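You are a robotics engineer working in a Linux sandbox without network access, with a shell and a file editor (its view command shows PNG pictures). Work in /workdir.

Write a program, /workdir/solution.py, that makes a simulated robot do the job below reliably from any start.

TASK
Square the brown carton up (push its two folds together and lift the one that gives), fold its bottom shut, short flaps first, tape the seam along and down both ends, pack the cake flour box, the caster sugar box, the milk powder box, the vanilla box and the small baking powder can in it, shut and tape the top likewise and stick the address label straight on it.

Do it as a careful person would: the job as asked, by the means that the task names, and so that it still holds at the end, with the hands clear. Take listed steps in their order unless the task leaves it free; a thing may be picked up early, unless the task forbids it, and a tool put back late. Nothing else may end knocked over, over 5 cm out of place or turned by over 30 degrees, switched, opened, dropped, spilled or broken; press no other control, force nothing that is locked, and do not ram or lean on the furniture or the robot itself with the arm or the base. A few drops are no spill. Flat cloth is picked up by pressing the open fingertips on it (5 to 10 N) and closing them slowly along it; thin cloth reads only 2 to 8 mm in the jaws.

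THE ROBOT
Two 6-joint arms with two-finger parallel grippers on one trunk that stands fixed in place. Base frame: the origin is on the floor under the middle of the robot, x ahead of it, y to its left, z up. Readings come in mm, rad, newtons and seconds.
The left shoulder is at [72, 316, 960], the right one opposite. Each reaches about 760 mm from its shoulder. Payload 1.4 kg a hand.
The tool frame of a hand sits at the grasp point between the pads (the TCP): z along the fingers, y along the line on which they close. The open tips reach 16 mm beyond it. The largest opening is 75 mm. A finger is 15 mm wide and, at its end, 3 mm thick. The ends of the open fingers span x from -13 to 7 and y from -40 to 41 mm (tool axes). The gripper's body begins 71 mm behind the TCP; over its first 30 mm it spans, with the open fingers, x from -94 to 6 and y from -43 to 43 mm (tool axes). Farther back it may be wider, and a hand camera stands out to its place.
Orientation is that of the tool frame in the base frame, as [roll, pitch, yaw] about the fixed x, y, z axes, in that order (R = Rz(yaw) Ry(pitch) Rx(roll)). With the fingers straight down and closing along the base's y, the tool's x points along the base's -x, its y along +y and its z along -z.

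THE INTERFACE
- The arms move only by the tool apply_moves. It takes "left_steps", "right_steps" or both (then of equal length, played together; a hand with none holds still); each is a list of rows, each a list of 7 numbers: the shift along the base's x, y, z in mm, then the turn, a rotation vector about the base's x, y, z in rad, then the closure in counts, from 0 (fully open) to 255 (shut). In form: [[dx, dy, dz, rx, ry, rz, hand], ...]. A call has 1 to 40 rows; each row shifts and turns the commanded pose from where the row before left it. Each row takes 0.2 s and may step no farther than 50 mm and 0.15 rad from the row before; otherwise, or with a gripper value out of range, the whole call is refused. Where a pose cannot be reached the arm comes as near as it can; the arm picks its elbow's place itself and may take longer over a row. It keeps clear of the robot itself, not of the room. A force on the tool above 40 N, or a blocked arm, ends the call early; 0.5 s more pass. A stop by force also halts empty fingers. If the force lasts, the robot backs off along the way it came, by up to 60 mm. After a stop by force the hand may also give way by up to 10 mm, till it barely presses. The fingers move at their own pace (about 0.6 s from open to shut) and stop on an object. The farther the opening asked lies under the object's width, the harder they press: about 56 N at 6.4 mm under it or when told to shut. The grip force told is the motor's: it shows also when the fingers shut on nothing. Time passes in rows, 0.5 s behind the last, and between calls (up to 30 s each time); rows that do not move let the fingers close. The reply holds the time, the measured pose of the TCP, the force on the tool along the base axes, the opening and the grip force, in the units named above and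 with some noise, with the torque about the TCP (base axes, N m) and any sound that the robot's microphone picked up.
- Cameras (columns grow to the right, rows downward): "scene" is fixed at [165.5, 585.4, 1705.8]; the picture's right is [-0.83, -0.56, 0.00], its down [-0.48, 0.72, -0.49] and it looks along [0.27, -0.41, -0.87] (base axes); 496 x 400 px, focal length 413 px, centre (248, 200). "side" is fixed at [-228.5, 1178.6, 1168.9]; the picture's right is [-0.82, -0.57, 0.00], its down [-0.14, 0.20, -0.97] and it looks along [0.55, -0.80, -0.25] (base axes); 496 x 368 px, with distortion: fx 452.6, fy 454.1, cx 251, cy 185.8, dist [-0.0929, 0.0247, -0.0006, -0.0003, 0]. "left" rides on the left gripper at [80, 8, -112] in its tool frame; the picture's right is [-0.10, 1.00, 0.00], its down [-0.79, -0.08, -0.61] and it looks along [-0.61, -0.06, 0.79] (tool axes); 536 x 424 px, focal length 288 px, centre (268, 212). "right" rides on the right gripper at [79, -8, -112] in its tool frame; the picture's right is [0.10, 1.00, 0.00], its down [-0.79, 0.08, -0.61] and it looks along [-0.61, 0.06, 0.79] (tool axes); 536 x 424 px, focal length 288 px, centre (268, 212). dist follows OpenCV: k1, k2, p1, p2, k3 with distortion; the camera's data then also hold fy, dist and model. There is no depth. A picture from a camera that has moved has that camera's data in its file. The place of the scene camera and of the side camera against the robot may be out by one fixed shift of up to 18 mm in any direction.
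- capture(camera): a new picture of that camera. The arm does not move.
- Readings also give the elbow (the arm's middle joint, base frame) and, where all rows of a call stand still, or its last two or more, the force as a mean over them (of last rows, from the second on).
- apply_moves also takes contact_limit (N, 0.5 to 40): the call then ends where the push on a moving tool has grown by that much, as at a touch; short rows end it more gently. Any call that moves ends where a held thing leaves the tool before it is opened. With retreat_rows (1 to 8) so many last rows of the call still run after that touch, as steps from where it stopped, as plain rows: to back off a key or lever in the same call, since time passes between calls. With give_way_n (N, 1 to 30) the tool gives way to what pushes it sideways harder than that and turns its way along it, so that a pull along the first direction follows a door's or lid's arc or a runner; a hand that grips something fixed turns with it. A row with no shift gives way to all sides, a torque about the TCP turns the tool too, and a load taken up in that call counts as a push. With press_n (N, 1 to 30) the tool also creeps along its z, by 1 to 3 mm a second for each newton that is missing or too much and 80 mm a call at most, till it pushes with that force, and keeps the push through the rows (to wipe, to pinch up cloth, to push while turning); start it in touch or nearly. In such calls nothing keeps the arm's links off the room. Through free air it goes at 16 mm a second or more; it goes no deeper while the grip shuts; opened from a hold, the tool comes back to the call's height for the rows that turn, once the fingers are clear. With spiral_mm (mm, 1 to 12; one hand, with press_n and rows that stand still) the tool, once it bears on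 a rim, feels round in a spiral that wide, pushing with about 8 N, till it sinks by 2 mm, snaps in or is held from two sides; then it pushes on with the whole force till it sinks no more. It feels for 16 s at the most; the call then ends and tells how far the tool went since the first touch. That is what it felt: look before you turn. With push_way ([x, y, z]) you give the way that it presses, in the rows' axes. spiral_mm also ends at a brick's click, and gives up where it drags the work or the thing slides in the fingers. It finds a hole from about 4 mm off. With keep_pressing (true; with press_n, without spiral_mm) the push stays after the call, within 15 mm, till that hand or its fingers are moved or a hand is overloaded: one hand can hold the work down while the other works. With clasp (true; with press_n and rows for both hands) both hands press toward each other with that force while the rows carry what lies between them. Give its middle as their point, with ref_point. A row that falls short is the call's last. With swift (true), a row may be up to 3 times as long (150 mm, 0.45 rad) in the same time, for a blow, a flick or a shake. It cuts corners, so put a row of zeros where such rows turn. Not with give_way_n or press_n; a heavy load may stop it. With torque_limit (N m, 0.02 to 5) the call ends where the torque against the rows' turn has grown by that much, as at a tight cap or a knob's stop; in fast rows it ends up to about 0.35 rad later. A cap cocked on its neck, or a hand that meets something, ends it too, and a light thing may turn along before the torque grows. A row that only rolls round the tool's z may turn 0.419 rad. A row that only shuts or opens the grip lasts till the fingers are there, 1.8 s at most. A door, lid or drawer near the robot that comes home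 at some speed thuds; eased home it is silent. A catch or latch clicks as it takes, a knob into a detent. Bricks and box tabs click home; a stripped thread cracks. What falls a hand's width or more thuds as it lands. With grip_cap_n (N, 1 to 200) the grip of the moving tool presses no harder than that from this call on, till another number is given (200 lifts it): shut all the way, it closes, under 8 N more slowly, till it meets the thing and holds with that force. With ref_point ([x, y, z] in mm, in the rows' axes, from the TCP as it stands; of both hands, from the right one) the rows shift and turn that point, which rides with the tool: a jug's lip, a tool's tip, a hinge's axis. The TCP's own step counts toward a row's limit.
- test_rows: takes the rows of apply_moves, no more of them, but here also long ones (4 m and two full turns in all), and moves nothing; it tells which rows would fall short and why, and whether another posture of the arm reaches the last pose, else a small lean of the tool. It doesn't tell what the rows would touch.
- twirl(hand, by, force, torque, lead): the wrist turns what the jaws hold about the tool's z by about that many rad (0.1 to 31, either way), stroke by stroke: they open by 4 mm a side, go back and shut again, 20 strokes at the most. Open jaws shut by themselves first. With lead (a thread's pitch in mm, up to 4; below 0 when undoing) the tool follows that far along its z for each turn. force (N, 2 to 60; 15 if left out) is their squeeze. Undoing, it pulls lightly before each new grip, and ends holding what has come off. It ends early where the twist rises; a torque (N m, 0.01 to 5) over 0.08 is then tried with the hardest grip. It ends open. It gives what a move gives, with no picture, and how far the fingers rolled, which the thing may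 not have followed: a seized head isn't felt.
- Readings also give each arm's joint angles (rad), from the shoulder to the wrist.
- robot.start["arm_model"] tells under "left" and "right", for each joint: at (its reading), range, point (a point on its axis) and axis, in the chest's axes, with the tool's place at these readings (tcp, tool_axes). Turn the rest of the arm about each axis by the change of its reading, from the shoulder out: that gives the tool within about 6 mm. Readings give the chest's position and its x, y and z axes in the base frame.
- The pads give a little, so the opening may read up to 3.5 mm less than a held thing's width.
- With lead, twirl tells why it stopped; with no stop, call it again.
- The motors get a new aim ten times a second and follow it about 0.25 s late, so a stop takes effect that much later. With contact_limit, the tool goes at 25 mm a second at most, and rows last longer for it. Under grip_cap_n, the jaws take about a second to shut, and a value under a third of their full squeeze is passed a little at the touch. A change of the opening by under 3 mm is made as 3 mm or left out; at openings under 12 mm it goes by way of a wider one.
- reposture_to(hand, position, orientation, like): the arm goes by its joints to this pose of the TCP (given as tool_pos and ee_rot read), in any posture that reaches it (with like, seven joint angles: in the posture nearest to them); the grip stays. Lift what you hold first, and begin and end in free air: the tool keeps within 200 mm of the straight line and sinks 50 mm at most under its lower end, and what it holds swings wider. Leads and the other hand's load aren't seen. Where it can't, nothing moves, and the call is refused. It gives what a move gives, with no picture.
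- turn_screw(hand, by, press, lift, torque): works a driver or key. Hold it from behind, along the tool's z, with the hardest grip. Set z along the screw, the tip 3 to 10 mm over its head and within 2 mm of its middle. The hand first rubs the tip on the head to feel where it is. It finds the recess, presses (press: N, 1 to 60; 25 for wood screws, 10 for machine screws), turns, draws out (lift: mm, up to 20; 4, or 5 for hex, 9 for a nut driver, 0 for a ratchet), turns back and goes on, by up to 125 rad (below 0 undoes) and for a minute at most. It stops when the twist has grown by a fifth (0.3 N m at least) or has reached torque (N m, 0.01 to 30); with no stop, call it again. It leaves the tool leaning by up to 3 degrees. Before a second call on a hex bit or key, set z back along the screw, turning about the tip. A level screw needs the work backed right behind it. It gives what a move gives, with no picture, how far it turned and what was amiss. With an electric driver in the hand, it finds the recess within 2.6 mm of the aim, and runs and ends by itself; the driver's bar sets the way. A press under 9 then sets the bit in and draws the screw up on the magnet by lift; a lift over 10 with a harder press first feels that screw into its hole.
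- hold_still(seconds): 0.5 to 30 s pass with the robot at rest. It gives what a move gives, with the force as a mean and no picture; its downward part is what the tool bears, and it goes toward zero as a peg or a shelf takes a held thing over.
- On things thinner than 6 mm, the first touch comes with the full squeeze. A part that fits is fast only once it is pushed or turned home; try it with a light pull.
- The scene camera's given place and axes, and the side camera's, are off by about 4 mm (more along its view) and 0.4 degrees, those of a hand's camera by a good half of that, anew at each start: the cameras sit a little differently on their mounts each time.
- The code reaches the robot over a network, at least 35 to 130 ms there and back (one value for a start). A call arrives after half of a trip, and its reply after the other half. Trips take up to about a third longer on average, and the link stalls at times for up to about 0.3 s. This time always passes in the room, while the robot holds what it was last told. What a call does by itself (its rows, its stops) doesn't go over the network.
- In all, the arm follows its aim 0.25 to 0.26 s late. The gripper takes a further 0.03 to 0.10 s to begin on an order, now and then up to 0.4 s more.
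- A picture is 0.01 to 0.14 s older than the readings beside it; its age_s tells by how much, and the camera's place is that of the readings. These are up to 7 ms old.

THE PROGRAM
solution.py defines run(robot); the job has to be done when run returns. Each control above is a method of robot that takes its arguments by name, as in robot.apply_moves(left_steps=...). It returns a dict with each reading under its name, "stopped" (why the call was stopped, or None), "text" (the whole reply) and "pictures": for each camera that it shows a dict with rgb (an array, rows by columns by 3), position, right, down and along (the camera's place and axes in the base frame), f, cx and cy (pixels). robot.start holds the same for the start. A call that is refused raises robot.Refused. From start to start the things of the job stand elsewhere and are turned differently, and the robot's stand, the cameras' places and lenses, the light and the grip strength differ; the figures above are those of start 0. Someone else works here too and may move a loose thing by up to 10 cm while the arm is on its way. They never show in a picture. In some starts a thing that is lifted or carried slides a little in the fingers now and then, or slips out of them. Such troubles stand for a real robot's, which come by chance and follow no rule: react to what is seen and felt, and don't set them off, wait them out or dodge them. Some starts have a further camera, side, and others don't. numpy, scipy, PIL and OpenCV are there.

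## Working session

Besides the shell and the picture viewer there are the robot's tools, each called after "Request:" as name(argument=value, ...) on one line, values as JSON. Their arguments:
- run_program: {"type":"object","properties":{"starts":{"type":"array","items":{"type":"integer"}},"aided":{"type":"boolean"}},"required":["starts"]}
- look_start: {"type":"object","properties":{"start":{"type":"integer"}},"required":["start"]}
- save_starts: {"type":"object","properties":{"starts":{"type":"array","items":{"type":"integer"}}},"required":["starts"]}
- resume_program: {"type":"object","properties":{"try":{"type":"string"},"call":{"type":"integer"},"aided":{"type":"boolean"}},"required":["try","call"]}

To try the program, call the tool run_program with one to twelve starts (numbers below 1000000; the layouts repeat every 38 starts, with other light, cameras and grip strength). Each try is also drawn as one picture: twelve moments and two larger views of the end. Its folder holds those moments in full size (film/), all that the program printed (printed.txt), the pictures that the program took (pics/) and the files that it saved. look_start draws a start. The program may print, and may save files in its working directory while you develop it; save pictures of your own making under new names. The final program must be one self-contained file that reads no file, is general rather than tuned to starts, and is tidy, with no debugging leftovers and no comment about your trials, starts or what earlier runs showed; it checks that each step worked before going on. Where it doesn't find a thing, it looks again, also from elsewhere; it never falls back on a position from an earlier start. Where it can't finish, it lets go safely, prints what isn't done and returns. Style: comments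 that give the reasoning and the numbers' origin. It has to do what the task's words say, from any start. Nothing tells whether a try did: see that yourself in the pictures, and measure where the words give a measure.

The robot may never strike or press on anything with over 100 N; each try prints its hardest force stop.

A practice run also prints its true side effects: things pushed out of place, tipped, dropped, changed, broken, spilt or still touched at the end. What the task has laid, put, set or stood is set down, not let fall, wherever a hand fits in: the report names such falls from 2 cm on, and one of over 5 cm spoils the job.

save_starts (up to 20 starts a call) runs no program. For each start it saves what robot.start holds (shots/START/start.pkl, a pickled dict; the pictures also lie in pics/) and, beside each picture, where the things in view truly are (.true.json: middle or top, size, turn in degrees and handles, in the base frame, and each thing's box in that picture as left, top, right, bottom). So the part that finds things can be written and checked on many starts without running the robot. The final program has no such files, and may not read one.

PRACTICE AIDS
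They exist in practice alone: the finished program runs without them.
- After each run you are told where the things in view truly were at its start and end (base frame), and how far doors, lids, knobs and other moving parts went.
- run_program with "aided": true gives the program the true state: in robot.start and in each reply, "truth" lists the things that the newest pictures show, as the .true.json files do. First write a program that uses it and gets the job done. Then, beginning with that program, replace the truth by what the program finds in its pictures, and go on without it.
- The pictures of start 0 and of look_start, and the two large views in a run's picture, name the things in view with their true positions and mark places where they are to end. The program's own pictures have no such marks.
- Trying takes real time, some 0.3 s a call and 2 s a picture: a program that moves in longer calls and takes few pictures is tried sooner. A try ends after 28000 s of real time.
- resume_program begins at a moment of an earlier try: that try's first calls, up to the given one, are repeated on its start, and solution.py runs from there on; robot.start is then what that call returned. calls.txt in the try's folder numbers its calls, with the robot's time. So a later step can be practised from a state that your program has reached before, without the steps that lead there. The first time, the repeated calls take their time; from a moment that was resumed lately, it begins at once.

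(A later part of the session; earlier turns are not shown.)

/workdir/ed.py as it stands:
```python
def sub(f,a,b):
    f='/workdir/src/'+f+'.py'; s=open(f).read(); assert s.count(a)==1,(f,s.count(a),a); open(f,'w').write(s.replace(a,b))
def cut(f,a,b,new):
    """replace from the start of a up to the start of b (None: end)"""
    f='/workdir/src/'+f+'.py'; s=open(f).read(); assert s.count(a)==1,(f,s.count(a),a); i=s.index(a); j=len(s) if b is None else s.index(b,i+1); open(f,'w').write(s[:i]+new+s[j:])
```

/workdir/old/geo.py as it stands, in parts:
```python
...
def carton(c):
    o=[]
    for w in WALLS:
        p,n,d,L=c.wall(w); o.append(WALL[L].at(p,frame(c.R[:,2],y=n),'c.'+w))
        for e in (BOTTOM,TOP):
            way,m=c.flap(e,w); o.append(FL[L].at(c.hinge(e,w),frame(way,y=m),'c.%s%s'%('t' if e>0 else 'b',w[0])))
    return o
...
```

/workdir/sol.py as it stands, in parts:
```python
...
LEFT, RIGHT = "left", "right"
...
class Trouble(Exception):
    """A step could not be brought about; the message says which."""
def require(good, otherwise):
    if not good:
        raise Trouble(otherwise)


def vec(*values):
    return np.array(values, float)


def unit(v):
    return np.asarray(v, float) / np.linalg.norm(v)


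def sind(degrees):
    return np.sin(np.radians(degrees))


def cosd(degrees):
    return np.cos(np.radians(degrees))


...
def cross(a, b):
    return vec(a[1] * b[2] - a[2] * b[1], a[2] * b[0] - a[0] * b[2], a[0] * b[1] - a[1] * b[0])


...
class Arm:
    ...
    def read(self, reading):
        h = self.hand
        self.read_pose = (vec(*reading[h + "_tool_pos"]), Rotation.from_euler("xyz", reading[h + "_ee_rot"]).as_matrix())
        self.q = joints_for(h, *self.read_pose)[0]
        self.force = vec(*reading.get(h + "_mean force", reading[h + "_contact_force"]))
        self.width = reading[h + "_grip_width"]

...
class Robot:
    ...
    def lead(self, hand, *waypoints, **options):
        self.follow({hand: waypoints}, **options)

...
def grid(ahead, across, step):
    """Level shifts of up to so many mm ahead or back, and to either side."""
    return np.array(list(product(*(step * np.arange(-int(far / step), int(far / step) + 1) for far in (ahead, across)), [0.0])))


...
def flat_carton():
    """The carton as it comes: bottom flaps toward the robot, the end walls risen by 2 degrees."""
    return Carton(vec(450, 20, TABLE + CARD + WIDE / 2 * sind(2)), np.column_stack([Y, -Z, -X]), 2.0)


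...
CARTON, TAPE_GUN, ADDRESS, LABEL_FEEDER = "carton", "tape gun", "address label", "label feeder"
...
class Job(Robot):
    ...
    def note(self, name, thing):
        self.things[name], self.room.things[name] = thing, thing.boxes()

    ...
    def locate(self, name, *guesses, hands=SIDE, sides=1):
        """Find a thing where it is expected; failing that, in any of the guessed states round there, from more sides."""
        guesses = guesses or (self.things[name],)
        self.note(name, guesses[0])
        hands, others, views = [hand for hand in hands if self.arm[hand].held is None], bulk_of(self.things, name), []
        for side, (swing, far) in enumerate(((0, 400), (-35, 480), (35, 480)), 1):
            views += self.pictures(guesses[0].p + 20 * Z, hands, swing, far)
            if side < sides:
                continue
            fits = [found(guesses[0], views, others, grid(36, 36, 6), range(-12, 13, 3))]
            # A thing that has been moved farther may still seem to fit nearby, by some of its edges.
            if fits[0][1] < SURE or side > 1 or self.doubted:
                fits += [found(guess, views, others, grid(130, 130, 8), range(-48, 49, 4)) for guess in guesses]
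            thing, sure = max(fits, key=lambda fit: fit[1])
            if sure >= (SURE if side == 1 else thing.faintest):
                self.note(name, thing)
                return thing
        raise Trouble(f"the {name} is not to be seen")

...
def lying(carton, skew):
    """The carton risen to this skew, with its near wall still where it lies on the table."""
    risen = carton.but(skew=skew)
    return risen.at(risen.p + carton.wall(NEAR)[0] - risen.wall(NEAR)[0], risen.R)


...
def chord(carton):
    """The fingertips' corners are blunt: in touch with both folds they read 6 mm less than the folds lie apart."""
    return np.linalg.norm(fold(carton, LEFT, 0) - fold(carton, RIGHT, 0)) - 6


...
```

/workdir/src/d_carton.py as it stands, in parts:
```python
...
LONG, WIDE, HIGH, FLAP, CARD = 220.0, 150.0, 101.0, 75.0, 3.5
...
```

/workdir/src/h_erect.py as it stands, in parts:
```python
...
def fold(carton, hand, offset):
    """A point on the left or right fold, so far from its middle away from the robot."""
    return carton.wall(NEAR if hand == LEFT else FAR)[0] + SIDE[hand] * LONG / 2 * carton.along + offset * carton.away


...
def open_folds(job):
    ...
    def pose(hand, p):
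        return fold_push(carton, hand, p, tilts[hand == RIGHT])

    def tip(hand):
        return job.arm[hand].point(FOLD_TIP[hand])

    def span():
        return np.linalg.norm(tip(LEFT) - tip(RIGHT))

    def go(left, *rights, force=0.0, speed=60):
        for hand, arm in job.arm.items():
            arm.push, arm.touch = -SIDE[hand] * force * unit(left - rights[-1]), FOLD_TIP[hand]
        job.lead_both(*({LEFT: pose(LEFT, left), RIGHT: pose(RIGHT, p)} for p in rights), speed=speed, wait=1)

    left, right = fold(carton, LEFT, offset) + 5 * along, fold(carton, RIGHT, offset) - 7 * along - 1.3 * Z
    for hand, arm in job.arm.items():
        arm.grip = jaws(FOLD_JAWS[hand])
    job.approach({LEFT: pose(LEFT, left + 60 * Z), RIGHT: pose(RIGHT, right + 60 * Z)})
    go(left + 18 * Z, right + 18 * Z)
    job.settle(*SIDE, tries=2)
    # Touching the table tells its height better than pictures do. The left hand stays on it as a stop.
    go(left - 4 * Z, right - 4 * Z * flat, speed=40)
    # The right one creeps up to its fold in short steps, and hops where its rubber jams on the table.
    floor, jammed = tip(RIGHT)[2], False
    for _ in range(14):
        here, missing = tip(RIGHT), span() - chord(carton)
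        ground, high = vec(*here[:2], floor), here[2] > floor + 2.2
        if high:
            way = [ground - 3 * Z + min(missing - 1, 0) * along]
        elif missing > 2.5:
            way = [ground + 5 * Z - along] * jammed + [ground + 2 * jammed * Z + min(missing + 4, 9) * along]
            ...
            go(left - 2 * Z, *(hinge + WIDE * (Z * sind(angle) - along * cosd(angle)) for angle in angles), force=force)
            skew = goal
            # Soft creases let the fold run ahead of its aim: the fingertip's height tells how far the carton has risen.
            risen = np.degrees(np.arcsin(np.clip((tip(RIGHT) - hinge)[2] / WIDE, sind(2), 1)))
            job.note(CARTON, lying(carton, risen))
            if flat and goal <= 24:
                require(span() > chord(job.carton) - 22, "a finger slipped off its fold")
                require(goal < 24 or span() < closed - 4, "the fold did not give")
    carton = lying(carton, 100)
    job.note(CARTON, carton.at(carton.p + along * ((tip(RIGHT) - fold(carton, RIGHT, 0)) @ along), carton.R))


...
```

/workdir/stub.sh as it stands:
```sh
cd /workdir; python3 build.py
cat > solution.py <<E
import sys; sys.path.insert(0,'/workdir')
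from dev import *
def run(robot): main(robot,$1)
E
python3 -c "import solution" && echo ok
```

```bash
cd /workdir; for r in runs/101_*; do echo "== $r"; grep -E "While|FAILED|BAD" $r/log.txt | cut -c1-200; done
```

```text
== runs/101_start266
#189 flatten:26 carton (473,27,864) az116 sk89 86,88,43,48 m0.58/2v 2s d(2,1,-3) r(-0,1,0.4) sk-0 -2,0,-10,0 BAD
#243 check_strip:2 carton (472,28,865) az116 sk89 88,87,42,93 m0.51/2v 2s d(2,2,-1) r(-0,1,0.4) sk-0 -2,-3,-49,3 BAD
While trying to pack the cake flour box: the cake flour box is not where it was.
== runs/101_start270
== runs/101_start272
While trying to lay the label on: the address label is not where it was.
== runs/101_start274
== runs/101_start276
While trying to square the carton up: the left arm cannot reach [501. -60. 941.].
#104 find_lying:1 carton (500,-22,818) az91 sk100 0,0,0,0 m0.36/6v 78s d(-18,-117,74) r(0,-2,-6.1) sk98 -0,0,0,-0 BAD
While trying to square the carton up: the carton is not to be seen.
#117 find_lying:1 carton (500,-22,818) az91 sk100 0,0,0,0 m0.37/6v 76s d(-18,-117,74) r(0,-2,-6.1) sk98 -0,0,0,-0 BAD
While trying to square the carton up: the carton is not to be seen.
#130 find_lying:1 carton (500,-22,818) az91 sk100 0,0,0,0 m0.36/6v 75s d(-18,-117,74) r(0,-2,-6.1) sk98 -0,0,0,-0 BAD
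While trying to square the carton up: the carton is not to be seen.
#143 find_lying:1 carton (500,-22,818) az91 sk100 0,0,0,0 m0.35/6v 75s d(-18,-117,74) r(0,-2,-6.1) sk98 -0,0,0,-0 BAD
While trying to square the carton up: the carton is not to be seen.
#156 find_lying:1 carton (500,-22,818) az91 sk100 0,0,0,0 m0.36/6v 75s d(-18,-117,74) r(0,-2,-6.1) sk98 -0,0,0,-0 BAD
While trying to square the carton up: the carton is not to be seen.
#169 find_lying:1 carton (500,-22,818) az91 sk100 0,0,0,0 m0.36/6v 65s d(-18,-117,74) r(0,-2,-6.1) sk98 -0,0,0,-0 BAD
While trying to square the carton up: the carton is not to be seen.
#182 find_lying:1 carton (500,-22,818) az91 sk100 0,0,0,0 m0.36/6v 57s d(-18,-117,74) r(0,-2,-6.1) sk98 -0,0,0,-0 BAD
While trying to square the carton up: the carton is not to be seen.
#195 find_lying:1 carton (500,-22,818) az91 sk100 0,0,0,0 m0.36/6v 59s d(-18,-117,74) r(0,-2,-6.1) sk98 -0,0,0,-0 BAD
While trying to square the carton up: the carton is not to be seen.
#208 find_lying:1 carton (500,-22,818) az91 sk100 0,0,0,0 m0.36/6v 58s d(-18,-117,74) r(0,-2,-6.1) sk98 -0,0,0,-0 BAD
While trying to square the carton up: the carton is not to be seen.
FAILED squaring the carton up Trouble('could not square the carton up') ['erect_carton:3050', 'attempt:1617']
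== runs/101_start277
While trying to tape the seam's other half: stopped in row 6 (right hand): the held thing left the tool; the commanded pose is now the measured one.
While trying to pack the cake flour box: stopped in row 5 (left hand): the held thing left the tool; the commanded pose is now the measured one.
While trying to pack the baking powder can: stopped in row 4 (left hand): the held thing left the tool; the commanded pose is now the measured one.
#572 look_for:6 can (359,363,763) az-171 m0.63/1v 0s d(-0,2,-1) yaw-86.1 tilt0 BAD
#749 check_strip:2 carton (479,34,789) az107 sk91 87,86,25,49 m0.50/2v 1s d(2,4,-3) r(0,1,0.2) sk-0 -3,-4,-65,-41 BAD
== runs/101_start278
While trying to turn the carton over: the carton did not tip over.
While trying to pack the milk powder box: the carton is not where it was.
#615 act:7 carton (459,-45,789) az113 sk93 58,77,-9,-17 m0.61/2v 2s d(3,2,-3) r(0,0,0.6) sk0 -0,-1,2,-9 BAD
#719 check_strip:2 carton (457,-41,792) az112 sk90 88,88,41,92 m0.58/2v 1s d(1,1,-1) r(0,1,0.3) sk-1 -2,-2,-50,1 BAD
While trying to turn the carton round: the carton is not where it was.
While trying to lay the label on: the address label is not where it was.
== runs/101_start279
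#211 flatten:26 carton (469,-2,864) az111 sk88 88,87,42,47 m0.63/2v 2s d(2,-0,-2) r(-1,1,-0.1) sk-0 -2,-3,-11,-0 BAD
#262 check_strip:2 carton (468,-3,865) az112 sk88 -17,89,93,91 m0.53/2v 2s d(4,-2,-1) r(-0,1,0.4) sk0 -108,-2,3,0 BAD
While trying to pack the cake flour box: the cake flour box is not where it was.
#635 flatten:26 carton (415,53,792) az108 sk90 86,86,40,50 m0.60/2v 1s d(2,1,-1) r(-0,1,0.3) sk-0 -1,-1,-11,3 BAD
While trying to turn the carton round: the carton is not where it was.
== runs/101_start280
While trying to square the carton up: the fold did not give.
While trying to square the carton up: the fingers are not on the folds.
While trying to fold a long flap: the carton is not where it was.
#272 flatten:26 carton (386,134,866) az116 sk89 87,88,43,48 m0.56/2v 2s d(4,-1,-0) r(-0,1,0.3) sk-0 -1,0,-9,1 BAD
#325 check_strip:2 carton (385,135,866) az117 sk89 -15,88,30,89 m0.55/2v 2s d(5,0,-0) r(0,0,0.4) sk-0 -105,-2,-60,-1 BAD
While trying to pack the cake flour box: the cake flour box is not where it was.
While trying to fold a long flap: the carton is not where it was.
#714 flatten:26 carton (440,71,791) az105 sk91 85,87,41,48 m0.56/2v 1s d(3,0,-1) r(0,1,0.2) sk0 -2,-1,-11,1 BAD
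While trying to tape the seam: the carton is not where it was.
#751 look_again:4 carton (439,71,792) az105 sk91 87,86,42,48 m0.56/2v 3s d(2,0,-1) r(0,1,0.3) sk-0 0,-2,-10,1 BAD
#801 check_strip:2 carton (440,71,791) az105 sk91 88,88,35,91 m0.54/2v 3s d(3,0,-1) r(-0,0,-0.1) sk0 -2,-2,-55,0 BAD
While trying to tape the seam's other half: the carton is not where it was.
While trying to lay the label on: the address label is not where it was.
While trying to press the label down: the carton is not where it was.
== runs/101_start281
#196 flatten:26 carton (400,78,863) az109 sk88 87,88,43,49 m0.54/2v 2s d(2,3,-3) r(0,1,0.4) sk-0 -1,-1,-9,2 BAD
#249 check_strip:2 carton (402,77,864) az109 sk89 -13,88,33,81 m0.52/2v 2s d(4,1,-3) r(-0,0,0.2) sk-0 -103,-2,-58,-9 BAD
While trying to fold a long flap: the carton is not where it was.
While trying to fold a long flap: the carton is not where it was.
#628 flatten:26 carton (450,105,790) az115 sk90 86,88,39,49 m0.54/2v 1s d(1,3,-2) r(0,1,0.6) sk-0 -1,1,-13,2 BAD
#680 check_strip:2 carton (449,105,790) az115 sk90 88,88,26,93 m0.54/2v 1s d(1,3,-2) r(0,1,0.5) sk-1 -2,-2,-64,2 BAD
== runs/101_start282
While trying to pack the milk powder box: the milk powder box is not where it was.
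#452 look_for:6 can (437,405,762) az48 m0.55/1v 0s d(2,2,-2) yaw60.3 tilt0 BAD
While trying to pack the vanilla box: the vanilla box is not where it was.
While trying to pack the vanilla box: stopped in row 4 (left hand): the held thing left the tool; the commanded pose is now the measured one.
#521 look_for:6 can (437,405,762) az36 m0.54/1v 0s d(2,2,-2) yaw48.3 tilt0 BAD
While trying to fold a long flap: the carton is not where it was.
#755 check_strip:2 carton (422,96,791) az118 sk90 88,88,24,90 m0.53/2v 1s d(-1,2,-2) r(1,1,0.0) sk-1 -2,-2,-66,0 BAD
While trying to lay the label on: the carton is not where it was.
== runs/101_start283
While trying to square the carton up: the carton is not where it was.
While trying to pack the milk powder box: the milk powder box is not where it was.
#589 fold_short_flaps:14 carton (442,55,790) az122 sk92 40,77,-7,-13 m0.55/2v 1s d(3,1,-2) r(1,0,0.4) sk-1 -18,-0,2,-5 BAD
#601 act:7 carton (475,39,789) az115 sk92 42,77,-7,-12 m0.55/2v 1s d(4,1,-3) r(1,0,-0.0) sk-0 -16,0,2,-4 BAD
```

```bash
cd /workdir && cat runs/101_start276/log.txt | cut -c1-200 | head -40; grep -n "" runs/101_start276/moves.txt | grep -E "open_folds|relax|drag" | head -64 | cut -c1-150
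```

```text
frame [-0.5  1.1  0.5] can(-1,1) gun(-0,0) flour(0,-0) sugar(-1,-0) powder(-0,-0) vanilla(0,-0) label(0,1) carton(1,-0)
edge 335.882279203119 views 20 carton (501,-67,746) az91 sk2 0,0,0,0
-- finding the things cpu 53s == ck1 call 34 t78
#49 release_gun:4 gun (589,-352,778) az-65 m0.92/1v 0s d(2,-4,1) yaw1.1 tilt0
-- readying the tape gun cpu 1s == ck2 call 50 t106
While trying to square the carton up: the left arm cannot reach [501. -60. 941.].
#104 find_lying:1 carton (500,-22,818) az91 sk100 0,0,0,0 m0.36/6v 78s d(-18,-117,74) r(0,-2,-6.1) sk98 -0,0,0,-0 BAD
While trying to square the carton up: the carton is not to be seen.
#117 find_lying:1 carton (500,-22,818) az91 sk100 0,0,0,0 m0.37/6v 76s d(-18,-117,74) r(0,-2,-6.1) sk98 -0,0,0,-0 BAD
While trying to square the carton up: the carton is not to be seen.
#130 find_lying:1 carton (500,-22,818) az91 sk100 0,0,0,0 m0.36/6v 75s d(-18,-117,74) r(0,-2,-6.1) sk98 -0,0,0,-0 BAD
While trying to square the carton up: the carton is not to be seen.
#143 find_lying:1 carton (500,-22,818) az91 sk100 0,0,0,0 m0.35/6v 75s d(-18,-117,74) r(0,-2,-6.1) sk98 -0,0,0,-0 BAD
While trying to square the carton up: the carton is not to be seen.
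#156 find_lying:1 carton (500,-22,818) az91 sk100 0,0,0,0 m0.36/6v 75s d(-18,-117,74) r(0,-2,-6.1) sk98 -0,0,0,-0 BAD
While trying to square the carton up: the carton is not to be seen.
#169 find_lying:1 carton (500,-22,818) az91 sk100 0,0,0,0 m0.36/6v 65s d(-18,-117,74) r(0,-2,-6.1) sk98 -0,0,0,-0 BAD
While trying to square the carton up: the carton is not to be seen.
#182 find_lying:1 carton (500,-22,818) az91 sk100 0,0,0,0 m0.36/6v 57s d(-18,-117,74) r(0,-2,-6.1) sk98 -0,0,0,-0 BAD
While trying to square the carton up: the carton is not to be seen.
#195 find_lying:1 carton (500,-22,818) az91 sk100 0,0,0,0 m0.36/6v 59s d(-18,-117,74) r(0,-2,-6.1) sk98 -0,0,0,-0 BAD
While trying to square the carton up: the carton is not to be seen.
#208 find_lying:1 carton (500,-22,818) az91 sk100 0,0,0,0 m0.36/6v 58s d(-18,-117,74) r(0,-2,-6.1) sk98 -0,0,0,-0 BAD
While trying to square the carton up: the carton is not to be seen.
FAILED squaring the carton up Trouble('could not square the carton up') ['erect_carton:3050', 'attempt:1617']
18:51 open_folds:22  l[464 127 805] e[-3 -1 -1] r[0 0 0] F[1 1 1] w0.0 r[ 474 -269  808] e[-2 -1  0] r[0 0 0] F[0 0 1] w8.1
19:56 open_folds:23  l[459 121 762] e[ 0 -1  0] r[0 0 0] F[0 1 1] w0.0 r[ 469 -260  766] e[2 0 0] r[0 0 0] F[ 0 -1  3] w8.1
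20:59 open_folds:26  l[460 123 740] e[1 1 1] r[0 0 0] F[-1  0  2] w0.0 r[ 465 -260  744] e[-2  0  0] r[0 1 0] F[-4  1  5] w7.8
21:60 open_folds:38  r[ 467 -253  744] e[ 2 -2  0] r[ 0 -1  0] F[ 2 -2 -1] w8.1
22:61 open_folds:38  r[ 468 -246  744] e[ 2 -2  0] r[-1 -1  0] F[ 1 -2  0] w8.1
23:62 open_folds:38  r[ 473 -244  744] e[ 5 -7  0] r[-1 -1 -1] F[ 2 -3  0] w7.8
24:63 open_folds:38  r[ 475 -243  744] e[ 3 -7 -1] r[-1  0 -1] F[-1 -2  2] w7.8
25:64 open_folds:38  r[ 479 -243  745] e[ 4 -7 -1] r[-1 -1 -1] F[ 0 -2  2] w7.8
26:65 open_folds:38  r[ 482 -242  745] e[ 3 -6 -1] r[-1 -1 -1] F[ 0 -3  3] w7.8
27:66 open_folds:38  r[ 486 -242  744] e[ 4 -6 -1] r[-1 -1 -1] F[ 0 -2  2] w7.8
28:67 open_folds:38  r[ 488 -242  744] e[ 3 -6 -1] r[-1 -1 -1] F[ 0 -3  2] w7.8
29:68 open_folds:38  r[ 491 -241  744] e[ 3 -6 -1] r[-1 -1 -1] F[ 0 -2  2] w7.8
30:69 open_folds:38  r[ 493 -241  744] e[ 2 -6 -1] r[-1 -1 -1] F[ 0 -2  2] w7.8
31:70 open_folds:38  r[ 495 -241  745] e[ 2 -6 -1] r[-1 -1 -1] F[ 0 -2  2] w7.8
32:71 open_folds:38  r[ 498 -241  745] e[ 3 -6 -1] r[-1 -1 -1] F[ 0 -3  2] w7.8
33:72 open_folds:38  r[ 502 -240  744] e[ 4 -6 -1] r[-1  0 -1] F[ 1 -2  2] w7.8
34:73 open_folds:38  r[ 504 -240  745] e[ 3 -6 -1] r[-1 -1 -1] F[ 1 -2  2] w7.8
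35:74 open_folds:42  l[467 125 741] e[4 1 3] r[ 0 -1  0] F[-4  3  1] w0.0 r[ 505 -239  743] e[1 1 3] r[0 0 0] F[-3 -3  2] w7.8
36:75 open_folds:42  l[467 125 741] e[4 0 3] r[ 0 -1  0] F[-4  8  2] w0.0 r[ 506 -239  744] e[1 1 2] r[ 0 -1  1] F[-1 -8  1] w7.5
37:76 open_folds:51  l[472 125 744] e[5 0 4] r[ 0 -1  0] F[-5 14  1] w0.0 r[ 502 -238  746] e[-4  1 -3] r[0 1 0] F[  1 -14  -3] w6.9
38:77 open_folds:51  l[478 124 747] e[11  0  7] r[ 0 -2  0] F[-4 17  1] w0.0 r[ 501 -237  755] e[-5  0 -7] r[0 1 0] F[  4 -21  -3] w6.6
39:78 open_folds:51  l[478 125 747] e[11  0  8] r[ 0 -2  0] F[-3 15  2] w0.0 r[ 497 -235  768] e[ -8  -2 -12] r[-1  2  0] F[  2 -18  -2] w6.9
40:79 open_folds:51  l[479 126 747] e[12  1  8] r[ 0 -2  0] F[-3 11  1] w0.0 r[ 500 -232  787] e[ -5  -6 -12] r[-2  2 -1] F[  2 -13  -2] w7.2
41:80 open_folds:51  l[480 133 746] e[13  8  7] r[ 0 -2  1] F[-1  8  0] w0.0 r[ 506 -217  829] e[  1 -21 -15] r[-4  1 -3] F[ -1 -10  -3] w7.2
42:81 open_folds:51  l[481 139 743] e[14 14  4] r[ 1 -2  2] F[-3  7  6] w0.0 r[ 536 -185  890] e[ 32 -44  11] r[-6 -6 -7] F[  2 -12   3] w7.5
43:82 open_folds:51  l[482 146 740] e[15 21  1] r[ 2 -1  2] F[-3  8  3] w0.0 r[ 588 -117  957] e[ 86 -54  71] r[ -2 -19 -12] F[  2 -14  10] w7.5
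50:90 relax:2  l[485  49 820] e[-5  6 -7] r[1 1 0] F[-4  1  0] w0.0 r[ 507 -134  931] e[1 0 2] r[0 0 0] F[-1  0 -2] w8.1
55:105 relax:2  l[ 320  -60 1058] e[ 0 -1  1] r[0 0 0] F[-2  5 -3] w0.0 r[ 446 -208 1050] e[1 0 2] r[0 0 0] F[-2  0 -1] w0.0
59:118 relax:2  l[ 322  -62 1061] e[ 1 -3  3] r[0 0 0] F[-3  4 -4] w0.0 r[ 447 -208 1051] e[ 1 -1  1] r[0 0 0] F[-3  0 -3] w0.0
63:131 relax:2  l[ 321  -63 1060] e[ 1 -3  2] r[0 0 0] F[-2  5 -4] w0.0 r[ 448 -209 1051] e[ 2 -1  1] r[0 0 0] F[-5  0 -3] w0.0
67:144 relax:2  l[ 320  -62 1059] e[ 0 -2  1] r[0 0 0] F[-2  5 -4] w0.0 r[ 447 -209 1052] e[ 1 -1  2] r[0 0 0] F[-4  0 -2] w0.0
71:157 relax:2  l[ 321  -63 1060] e[ 0 -3  2] r[0 0 0] F[-4  5 -4] w0.0 r[ 449 -209 1052] e[ 2 -1  2] r[0 0 0] F[-3  0 -3] w0.0
75:170 relax:2  l[ 322  -63 1060] e[ 1 -4  1] r[0 0 0] F[-3  5 -4] w0.0 r[ 448 -210 1050] e[ 1 -1  0] r[0 0 0] F[-5  0 -3] w0.0
79:183 relax:2  l[ 321  -63 1060] e[ 0 -2  2] r[0 0 0] F[-2  5 -4] w0.0 r[ 449 -209 1052] e[ 2 -1  1] r[0 0 0] F[-5  0 -4] w0.0
83:196 relax:2  l[ 323  -65 1061] e[ 1 -4  2] r[0 0 0] F[-2  5 -5] w0.0 r[ 449 -209 1051] e[ 2 -1  1] r[0 0 0] F[-5  0 -3] w0.0
```

```bash
cd /workdir && export OPENBLAS_NUM_THREADS=1 && python3 - <<'E'
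import glob,re,numpy as np
from sol import *
c=flat_carton()
for r in sorted(glob.glob('runs/094*')+glob.glob('runs/101*')):
    out=[];k=0;creep=0;x0=None
    for l in open(r+'/moves.txt'):
        m=re.match(r'\d+ open_folds:(\d+)',l)
        if not m: continue
        n=int(m[1]); P=[np.array(x.split(),float) for x in re.findall(r' [lr]\[([^\]]*)\] e',l)]
        if len(P)==1: creep+=1; continue
        if n in(26,28): x0=P; creep=0; k=0; out.append('\n   ')
        if n in(42,44): z0=P[1][2]; zl=P[0][2]; closed=np.linalg.norm(P[0]-P[1]); a=unit(x0[0]-x0[1]); lat=(P[1]-P[0])@cross(a,Z)
        if n>50:
            goal=(4,9,16,24,45,70,100)[k]; k+=1
            if k==1: out.append('creep%d lat%.0f cl%.1f'%(creep,lat,closed-chord(c)))
            ris=np.degrees(np.arcsin(np.clip((P[1][2]-z0)/150+sind(2),0,1)))
            sp=np.linalg.norm(P[0]-P[1])
            if goal>=24: out.append('| %d:%.0f %.0f'%(goal,ris,sp-chord(lying(c,ris if goal<=45 else goal)))+(' (%.1f) zl%+.0f'%(sp-closed,P[0][2]-zl) if goal==24 else ''))
    print(r[5:],' '.join(out[1:]))
E
```

```text
094_start231 creep2 lat5 cl0.7 | 24:25 0 (-8.4) zl+2 | 45:47 3 | 70:76 0 | 100:90 4
094_start234 creep5 lat15 cl-5.1 | 24:23 -4 (-6.3) zl+2 | 45:47 -2 | 70:90 -4 | 100:90 -6
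094_start236 creep14 lat53 cl2.5 | 24:27 2 (-10.3) zl+0 | 45:47 3 | 70:70 3 | 100:79 8
094_start239 creep2 lat3 cl1.7 | 24:26 2 (-9.4) zl+0 | 45:46 2 | 70:74 1 | 100:90 6
094_start247 creep14 lat24 cl3.6 | 24:19 3 (-5.0) zl+1 | 45:43 6 | 70:73 6 | 100:90 6
094_start249 creep3 lat2 cl0.2 | 24:25 -0 (-8.3) zl+0 | 45:46 1 | 70:73 2 | 100:84 3
094_start251 creep4 lat1 cl-4.7 | 24:29 -4 (-10.4) zl+0 | 45:47 -1 | 70:74 -2 | 100:90 1
094_start257 creep4 lat-2 cl1.7 | 24:21 2 (-5.9) zl+0 | 45:47 3 | 70:74 -1 | 100:90 2
094_start259 creep3 lat-3 cl1.1 | 24:27 3 (-7.7) zl-2 | 45:48 5 | 70:74 5 | 100:90 8
094_start261 creep3 lat6 cl4.2 | 24:31 5 (-12.9) zl+0 | 45:46 6 | 70:73 6 | 100:90 7
101_start266 creep14 lat50 cl4.7 | 24:27 5 (-10.1) zl-1 | 45:46 5 | 70:73 5 | 100:84 6
101_start270 creep14 lat-1 cl-0.2 | 24:25 -2 (-10.1) zl+2 | 45:50 3 | 70:73 3 | 100:90 7
101_start272 creep14 lat14 cl3.6 | 24:24 4 (-7.8) zl+0 | 45:45 4 | 70:74 4 | 100:90 3
101_start274 creep14 lat52 cl2.6 | 24:27 3 (-9.3) zl+1 | 45:47 5 | 70:70 5 | 100:81 10
101_start276 creep14 lat34 cl2.1 | 24:19 2 (-5.3) zl+6 | 45:37 15 | 70:90 60 | 100:90 119
101_start277 creep2 lat2 cl-0.8 | 24:25 1 (-7.1) zl+1 | 45:47 2 | 70:74 3 | 100:90 5
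101_start278 creep14 lat56 cl2.1 | 24:24 -1 (-10.7) zl+2 | 45:46 2 | 70:76 3 | 100:90 3
101_start279 creep3 lat-2 cl-1.9 | 24:21 -5 (-8.9) zl+5 | 45:45 -3 | 70:70 1 | 100:90 4
101_start280 creep2 lat1 cl-0.6 | 24:18 1 (-3.1) zl+3 
    
    creep3 lat5 cl-3.1 | 24:25 -2 (-6.7) zl-1 | 45:47 0 | 70:74 -1 | 100:90 3
101_start281 creep5 lat12 cl2.2 | 24:25 2 (-7.9) zl-1 | 45:49 4 | 70:77 2 | 100:90 3
101_start282 creep4 lat4 cl1.7 | 24:26 4 (-7.4) zl-1 | 45:47 7 | 70:70 10 | 100:90 11
101_start283 creep3 lat8 cl1.7 | 24:31 2 (-12.6) zl+0 | 45:48 4 | 70:73 2 | 100:81 3
```

```bash
cd /workdir && export OPENBLAS_NUM_THREADS=1 && python3 - <<'E'
from ed import *
s=open('src/h_erect.py').read()
a=s.index("    # The right one creeps up to its fold"); b=s.index("    carton = lying(carton, 100)\n")
s=s[:a]+'''    # The right one creeps straight up to its fold, and hops where its rubber jams on the table; what stops a hop is the fold.
    floor, jams = tip(RIGHT)[2], 0
    for _ in range(14):
        here, missing = tip(RIGHT), span() - chord(carton)
        ground, high = vec(*right[:2], floor) + (here - right) @ along * along, here[2] > floor + 2.2
        if high:
            way = [ground - 3 * Z + min(missing - 1, 0) * along]
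        elif missing > (2.5 if jams < 2 else 8):
            way = [ground + 5 * Z - along] * bool(jams) + [ground + 2 * bool(jams) * Z + min(missing + 4, 9) * along]
        else:
            break
        job.lead(RIGHT, *(pose(RIGHT, p) for p in way), speed=30, wait=1)
        jams = 0 if (tip(RIGHT) - here) @ along >= 2 else jams + (not high)
    left, right = tip(LEFT), vec(*tip(RIGHT)[:2], floor)
    for force, sink in ((4, 3), (9, 2)) if flat else ():
        go(left - 3 * Z, right - sink * Z, force=force)
        require(abs(span() - chord(carton)) < 8, "the fingers are not on the folds")
    left, right, closed = tip(LEFT) - 5 * Z, tip(RIGHT), span()
    hinge = right - WIDE * (Z * sind(carton.skew) - along * cosd(carton.skew))
    skew = carton.skew
    # The creases resist with 0.45 N m. Nearly flat, that takes 20 N, for want of leverage; then less and less.
    for goal, force in ((4, 15), (9, 20), (16, 17), (24, 12), (45, 6), (70, 3), (100, 3)):
        if goal > skew:
            angles = np.linspace(skew, goal, 2 + int((goal - skew) / 12))[1:]
            go(left, *(hinge + WIDE * (Z * sind(angle) - along * cosd(angle)) for angle in angles), force=force)
            skew = goal
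            # The fold may run well ahead of its aim, or behind it: the fingertip's height tells how far it has come.
            risen = lying(carton, np.degrees(np.arcsin(np.clip((tip(RIGHT) - hinge)[2] / WIDE, sind(2), 1))))
            job.note(CARTON, risen)
            if flat and goal <= 45:
                gained, due = closed - span(), chord(carton) - chord(risen)
                require(gained < due + 20, "a finger slipped off its fold")
                if goal >= 24 and gained < due / 2 - 1:
                    # The carton is coming up flat, like a board: it is laid down again.
                    go(left, right, force=9)
                    job.note(CARTON, carton)
                    raise Trouble("the fold did not give")
'''+s[b:]
open('src/h_erect.py','w').write(s)
sub('g_job',"for side, (swing, far) in enumerate(((0, 400), (-35, 480), (35, 480)), 1):","for side, (swing, far, wide) in enumerate(((0, 400, 130), (-35, 480, 130), (35, 480, 220)), 1):")
sub('g_job',"others, grid(130, 130, 8), range(-48, 49, 4))","others, grid(wide, wide, 8), range(-48, 49, 4))")
E
grep -n "along = \|def along" -A2 src/d_carton.py | head; python3 lint.py; bash stub.sh "upto=3"
```

```text
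25:    along = property(lambda self: unit(self.R[:, 0] * [1, 1, 0]))
26-    away = property(lambda self: cross(self.along, Z))
27-    stands = property(lambda self: abs(self.R[2, 2]) > 0.5)
unused []
unused members set()
unused in refined {'others', 'views'}
3101 lines; over 130: 0
ok
```

Request:
run_program(starts=[276,280,262,236,274,278,247,270,284,285,286,287], aided=true)

```text
start 276: the program ran to its end; ended at 238 s after 126 calls; force stops 0; side effects: none; picture: runs/102_start276/film.png
truly, at the start (base frame, mm): brown carton middle [501.0, 2.0, 742.0], turned -90.0 degrees; cake flour box middle [638.0, 292.0, 764.0], turned -91.0 degrees; brown carton inside top [456.0, 2.0, 818.0], turned -90.0 degrees; caster sugar box middle [553.0, 293.0, 761.0], turned -91.0 degrees; milk powder box middle [477.0, 339.0, 759.0], turned -91.0 degrees; vanilla box middle [409.0, 335.0, 758.0], turned -91.0 degrees; small baking powder can middle [443.0, 237.0, 764.0], turned -91.0 degrees; address label middle [482.0, -496.0, 823.0], turned -86.0 degrees; label feeder middle [508.0, -495.0, 785.0], turned -86.0 degrees; brown carton right bottom flap middle [417.0, -184.0, 744.0], turned to -0.0 degrees (shut 90.0, open 0.0); tape board middle [562.0, -419.0, 744.0], turned -86.0 degrees; red tape gun middle [561.0, -344.0, 777.0], turned 4.0 degrees; brown carton back bottom flap middle [413.0, -149.0, 751.0], turned to 0.0 degrees (shut 90.0, open 0.0); brown carton back wall middle [502.0, -148.0, 751.0], turned to 178.0 degrees (shut 90.0, open 0.0); white goods tray middle [528.0, 294.0, 746.0], turned -91.0 degrees
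truly, at the end (base frame, mm): brown carton middle [483.0, 25.0, 742.0], turned -86.0 degrees; cake flour box middle [638.0, 292.0, 764.0], turned -91.0 degrees; brown carton inside top [438.0, 22.0, 818.0], turned -86.0 degrees; caster sugar box middle [553.0, 293.0, 761.0], turned -91.0 degrees; milk powder box middle [477.0, 339.0, 759.0], turned -91.0 degrees; vanilla box middle [409.0, 335.0, 758.0], turned -91.0 degrees; small baking powder can middle [443.0, 237.0, 764.0], turned -91.0 degrees; address label middle [482.0, -496.0, 823.0], turned -86.0 degrees; brown carton back bottom flap middle [394.0, 25.0, 895.0], turned to 0.2 degrees (shut 90.0, open 0.0); brown carton back wall middle [482.0, 32.0, 895.0], turned to 87.7 degrees (shut 90.0, open 0.0); brown carton right bottom flap middle [406.0, -89.0, 819.0], turned to 0.1 degrees (shut 90.0, open 0.0); brown carton left bottom flap middle [390.0, 133.0, 819.0], turned to 1.3 degrees (shut 90.0, open 0.0); brown carton right wall middle [491.0, -83.0, 819.0], turned to 92.3 degrees (shut 90.0, open 0.0); brown carton left wall middle [474.0, 140.0, 819.0], turned to 92.3 degrees (shut 90.0, open 0.0); brown carton back top flap middle [571.0, 38.0, 895.0], turned to -0.1 degrees (shut 90.0, open 0.0); brown carton right top flap middle [575.0, -77.0, 818.0], turned to 0.4 degrees (shut 90.0, open 0.0)
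truly, parts that move: brown carton right bottom flap turns from 90 (shut) to 0 (open) degrees: -0 at the start, -0 to 0.1 on the way, 0.1 at the end; brown carton back bottom flap turns from 90 (shut) to 0 (open) degrees: 0 at the start, 0 to 0.2 on the way, 0.2 at the end; brown carton back wall turns from 90 (shut) to 0 (open) degrees: 178 at the start, 45 to 178 on the way, 87.7 at the end; brown carton right wall turns from 90 (shut) to 0 (open) degrees: 2 at the start, 2 to 135 on the way, 92.3 at the end; brown carton left bottom flap turns from 90 (shut) to 0 (open) degrees: 0 at the start, -0.8 to 5.1 on the way, 1.3 at the end; brown carton front bottom flap turns from 90 (shut) to 0 (open) degrees: 0 at the start, 0 to 0.7 on the way, 0.7 at the end; brown carton left wall turns from 90 (shut) to 0 (open) degrees: 2 at the start, 2 to 135 on the way, 92.3 at the end; brown carton back top flap turns from 90 (shut) to 0 (open) degrees: 0 at the start, -0.1 to 0 on the way, -0.1 at the end

start 280: the program ran to its end; ended at 203 s after 94 calls; force stops 0; side effects: none; picture: runs/102_start280/film.png
truly, at the start (base frame, mm): brown carton middle [470.0, 124.0, 742.0], turned -118.0 degrees; cake flour box middle [544.0, 418.0, 764.0], turned -89.0 degrees; brown carton inside top [431.0, 145.0, 818.0], turned -118.0 degrees; caster sugar box middle [459.0, 416.0, 761.0], turned -89.0 degrees; milk powder box middle [381.0, 459.0, 759.0], turned -89.0 degrees; vanilla box middle [314.0, 453.0, 758.0], turned -89.0 degrees; small baking powder can middle [351.0, 355.0, 764.0], turned -89.0 degrees; address label middle [403.0, -424.0, 823.0], turned -78.0 degrees; label feeder middle [428.0, -418.0, 785.0], turned -78.0 degrees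; tape board middle [470.0, -335.0, 744.0], turned -78.0 degrees; white goods tray middle [434.0, 415.0, 746.0], turned -89.0 degrees; red tape gun middle [457.0, -261.0, 777.0], turned 12.0 degrees; brown carton left bottom flap middle [411.0, 195.0, 748.0], turned to 0.0 degrees (shut 90.0, open 0.0); brown carton front bottom flap middle [392.0, 166.0, 742.0], turned to 0.0 degrees (shut 90.0, open 0.0); brown carton left wall middle [486.0, 155.0, 748.0], turned to 2.0 degrees (shut 90.0, open 0.0); brown carton right top flap middle [459.0, -79.0, 744.0], turned to -0.0 degrees (shut 90.0, open 0.0)
truly, at the end (base frame, mm): brown carton middle [444.0, 134.0, 742.0], turned -99.0 degrees; cake flour box middle [544.0, 418.0, 764.0], turned -89.0 degrees; brown carton inside top [400.0, 141.0, 818.0], turned -99.0 degrees; caster sugar box middle [459.0, 416.0, 761.0], turned -89.0 degrees; milk powder box middle [381.0, 459.0, 759.0], turned -89.0 degrees; vanilla box middle [314.0, 453.0, 758.0], turned -89.0 degrees; small baking powder can middle [351.0, 355.0, 764.0], turned -89.0 degrees; address label middle [403.0, -424.0, 823.0], turned -78.0 degrees; brown carton back bottom flap middle [357.0, 153.0, 895.0], turned to 0.0 degrees (shut 90.0, open 0.0); brown carton back wall middle [445.0, 140.0, 895.0], turned to 87.7 degrees (shut 90.0, open 0.0); brown carton right bottom flap middle [344.0, 39.0, 819.0], turned to 0.0 degrees (shut 90.0, open 0.0); brown carton right wall middle [428.0, 26.0, 819.0], turned to 92.3 degrees (shut 90.0, open 0.0); brown carton left bottom flap middle [377.0, 259.0, 819.0], turned to 1.3 degrees (shut 90.0, open 0.0); brown carton back top flap middle [533.0, 127.0, 895.0], turned to 0.7 degrees (shut 90.0, open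 0.0); brown carton right top flap middle [512.0, 14.0, 819.0], turned to -0.0 degrees (shut 90.0, open 0.0); brown carton left wall middle [461.0, 248.0, 819.0], turned to 92.3 degrees (shut 90.0, open 0.0)
truly, parts that move: brown carton left bottom flap turns from 90 (shut) to 0 (open) degrees: 0 at the start, 0 to 3.4 on the way, 1.3 at the end; brown carton front bottom flap turns from 90 (shut) to 0 (open) degrees: 0 at the start, 0 to 0 on the way, 0 at the end; brown carton left wall turns from 90 (shut) to 0 (open) degrees: 2 at the start, 2 to 135 on the way, 92.3 at the end; brown carton right top flap turns from 90 (shut) to 0 (open) degrees: -0 at the start, -0 to -0 on the way, -0 at the end; brown carton left top flap turns from 90 (shut) to 0 (open) degrees: 0 at the start, -0.1 to 0 on the way, -0.1 at the end; brown carton back bottom flap turns from 90 (shut) to 0 (open) degrees: 0 at the start, 0 to 0 on the way, 0 at the end; brown carton right bottom flap turns from 90 (shut) to 0 (open) degrees: -0 at the start, -0 to -0 on the way, 0 at the end; brown carton right wall turns from 90 (shut) to 0 (open) degrees: 2 at the start, 2 to 135 on the way, 92.3 at the end

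start 262: the program ran to its end; ended at 173 s after 84 calls; force stops 0; side effects: none; picture: runs/102_start262/film.png
truly, at the start (base frame, mm): brown carton middle [547.0, 174.0, 742.0], turned -101.0 degrees; cake flour box middle [485.0, 607.0, 764.0], turned -9.0 degrees; brown carton inside top [503.0, 183.0, 818.0], turned -101.0 degrees; caster sugar box middle [472.0, 523.0, 761.0], turned -9.0 degrees; milk powder box middle [416.0, 454.0, 759.0], turned -9.0 degrees; vanilla box middle [410.0, 386.0, 758.0], turned -9.0 degrees; small baking powder can middle [512.0, 406.0, 764.0], turned -9.0 degrees; address label middle [442.0, -359.0, 823.0], turned -88.0 degrees; brown carton back bottom flap middle [430.0, 44.0, 751.0], turned to 0.0 degrees (shut 90.0, open 0.0); brown carton back wall middle [518.0, 27.0, 751.0], turned to 178.0 degrees (shut 90.0, open 0.0); brown carton front bottom flap middle [460.0, 191.0, 742.0], turned to 0.0 degrees (shut 90.0, open 0.0); brown carton left bottom flap middle [470.0, 225.0, 748.0], turned to 0.0 degrees (shut 90.0, open 0.0); white goods tray middle [468.0, 499.0, 746.0], turned -9.0 degrees; red tape gun middle [526.0, -209.0, 777.0], turned 2.0 degrees; brown carton back top flap middle [605.0, 10.0, 751.0], turned to 0.0 degrees (shut 90.0, open 0.0); brown carton left wall middle [554.0, 208.0, 748.0], turned to 2.0 degrees (shut 90.0, open 0.0)
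truly, at the end (base frame, mm): brown carton middle [552.0, 175.0, 742.0], turned -98.0 degrees; cake flour box middle [485.0, 607.0, 764.0], turned -9.0 degrees; brown carton inside top [508.0, 181.0, 818.0], turned -98.0 degrees; caster sugar box middle [472.0, 523.0, 761.0], turned -9.0 degrees; milk powder box middle [416.0, 454.0, 759.0], turned -9.0 degrees; vanilla box middle [410.0, 386.0, 758.0], turned -9.0 degrees; small baking powder can middle [512.0, 406.0, 764.0], turned -9.0 degrees; address label middle [442.0, -359.0, 823.0], turned -88.0 degrees; brown carton back bottom flap middle [465.0, 194.0, 895.0], turned to 0.0 degrees (shut 90.0, open 0.0); brown carton right bottom flap middle [452.0, 80.0, 819.0], turned to 0.0 degrees (shut 90.0, open 0.0); brown carton right wall middle [536.0, 67.0, 819.0], turned to 92.4 degrees (shut 90.0, open 0.0); brown carton back wall middle [553.0, 181.0, 895.0], turned to 87.6 degrees (shut 90.0, open 0.0); brown carton right top flap middle [620.0, 55.0, 819.0], turned to 0.0 degrees (shut 90.0, open 0.0); brown carton back top flap middle [640.0, 168.0, 895.0], turned to 0.0 degrees (shut 90.0, open 0.0); brown carton left bottom flap middle [484.0, 301.0, 819.0], turned to -0.0 degrees (shut 90.0, open 0.0); brown carton left wall middle [568.0, 289.0, 819.0], turned to 92.4 degrees (shut 90.0, open 0.0)
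truly, parts that move: brown carton back bottom flap turns from 90 (shut) to 0 (open) degrees: 0 at the start, 0 to 0 on the way, 0 at the end; brown carton back wall turns from 90 (shut) to 0 (open) degrees: 178 at the start, 45 to 178 on the way, 87.6 at the end; brown carton front bottom flap turns from 90 (shut) to 0 (open) degrees: 0 at the start, 0 to 0 on the way, 0 at the end; brown carton left bottom flap turns from 90 (shut) to 0 (open) degrees: 0 at the start, 0 to 0 on the way, -0 at the end; brown carton back top flap turns from 90 (shut) to 0 (open) degrees: 0 at the start, 0 to 0 on the way, 0 at the end; brown carton left wall turns from 90 (shut) to 0 (open) degrees: 2 at the start, 2 to 135 on the way, 92.4 at the end; brown carton left top flap turns from 90 (shut) to 0 (open) degrees: 0 at the start, 0 to 0 on the way, -0 at the end; brown carton right bottom flap turns from 90 (shut) to 0 (open) degrees: -0 at the start, -0 to -0 on the way, 0 at the end

start 236: the program ran to its end; ended at 174 s after 85 calls; force stops 0; side effects: none; picture: runs/102_start236/film.png
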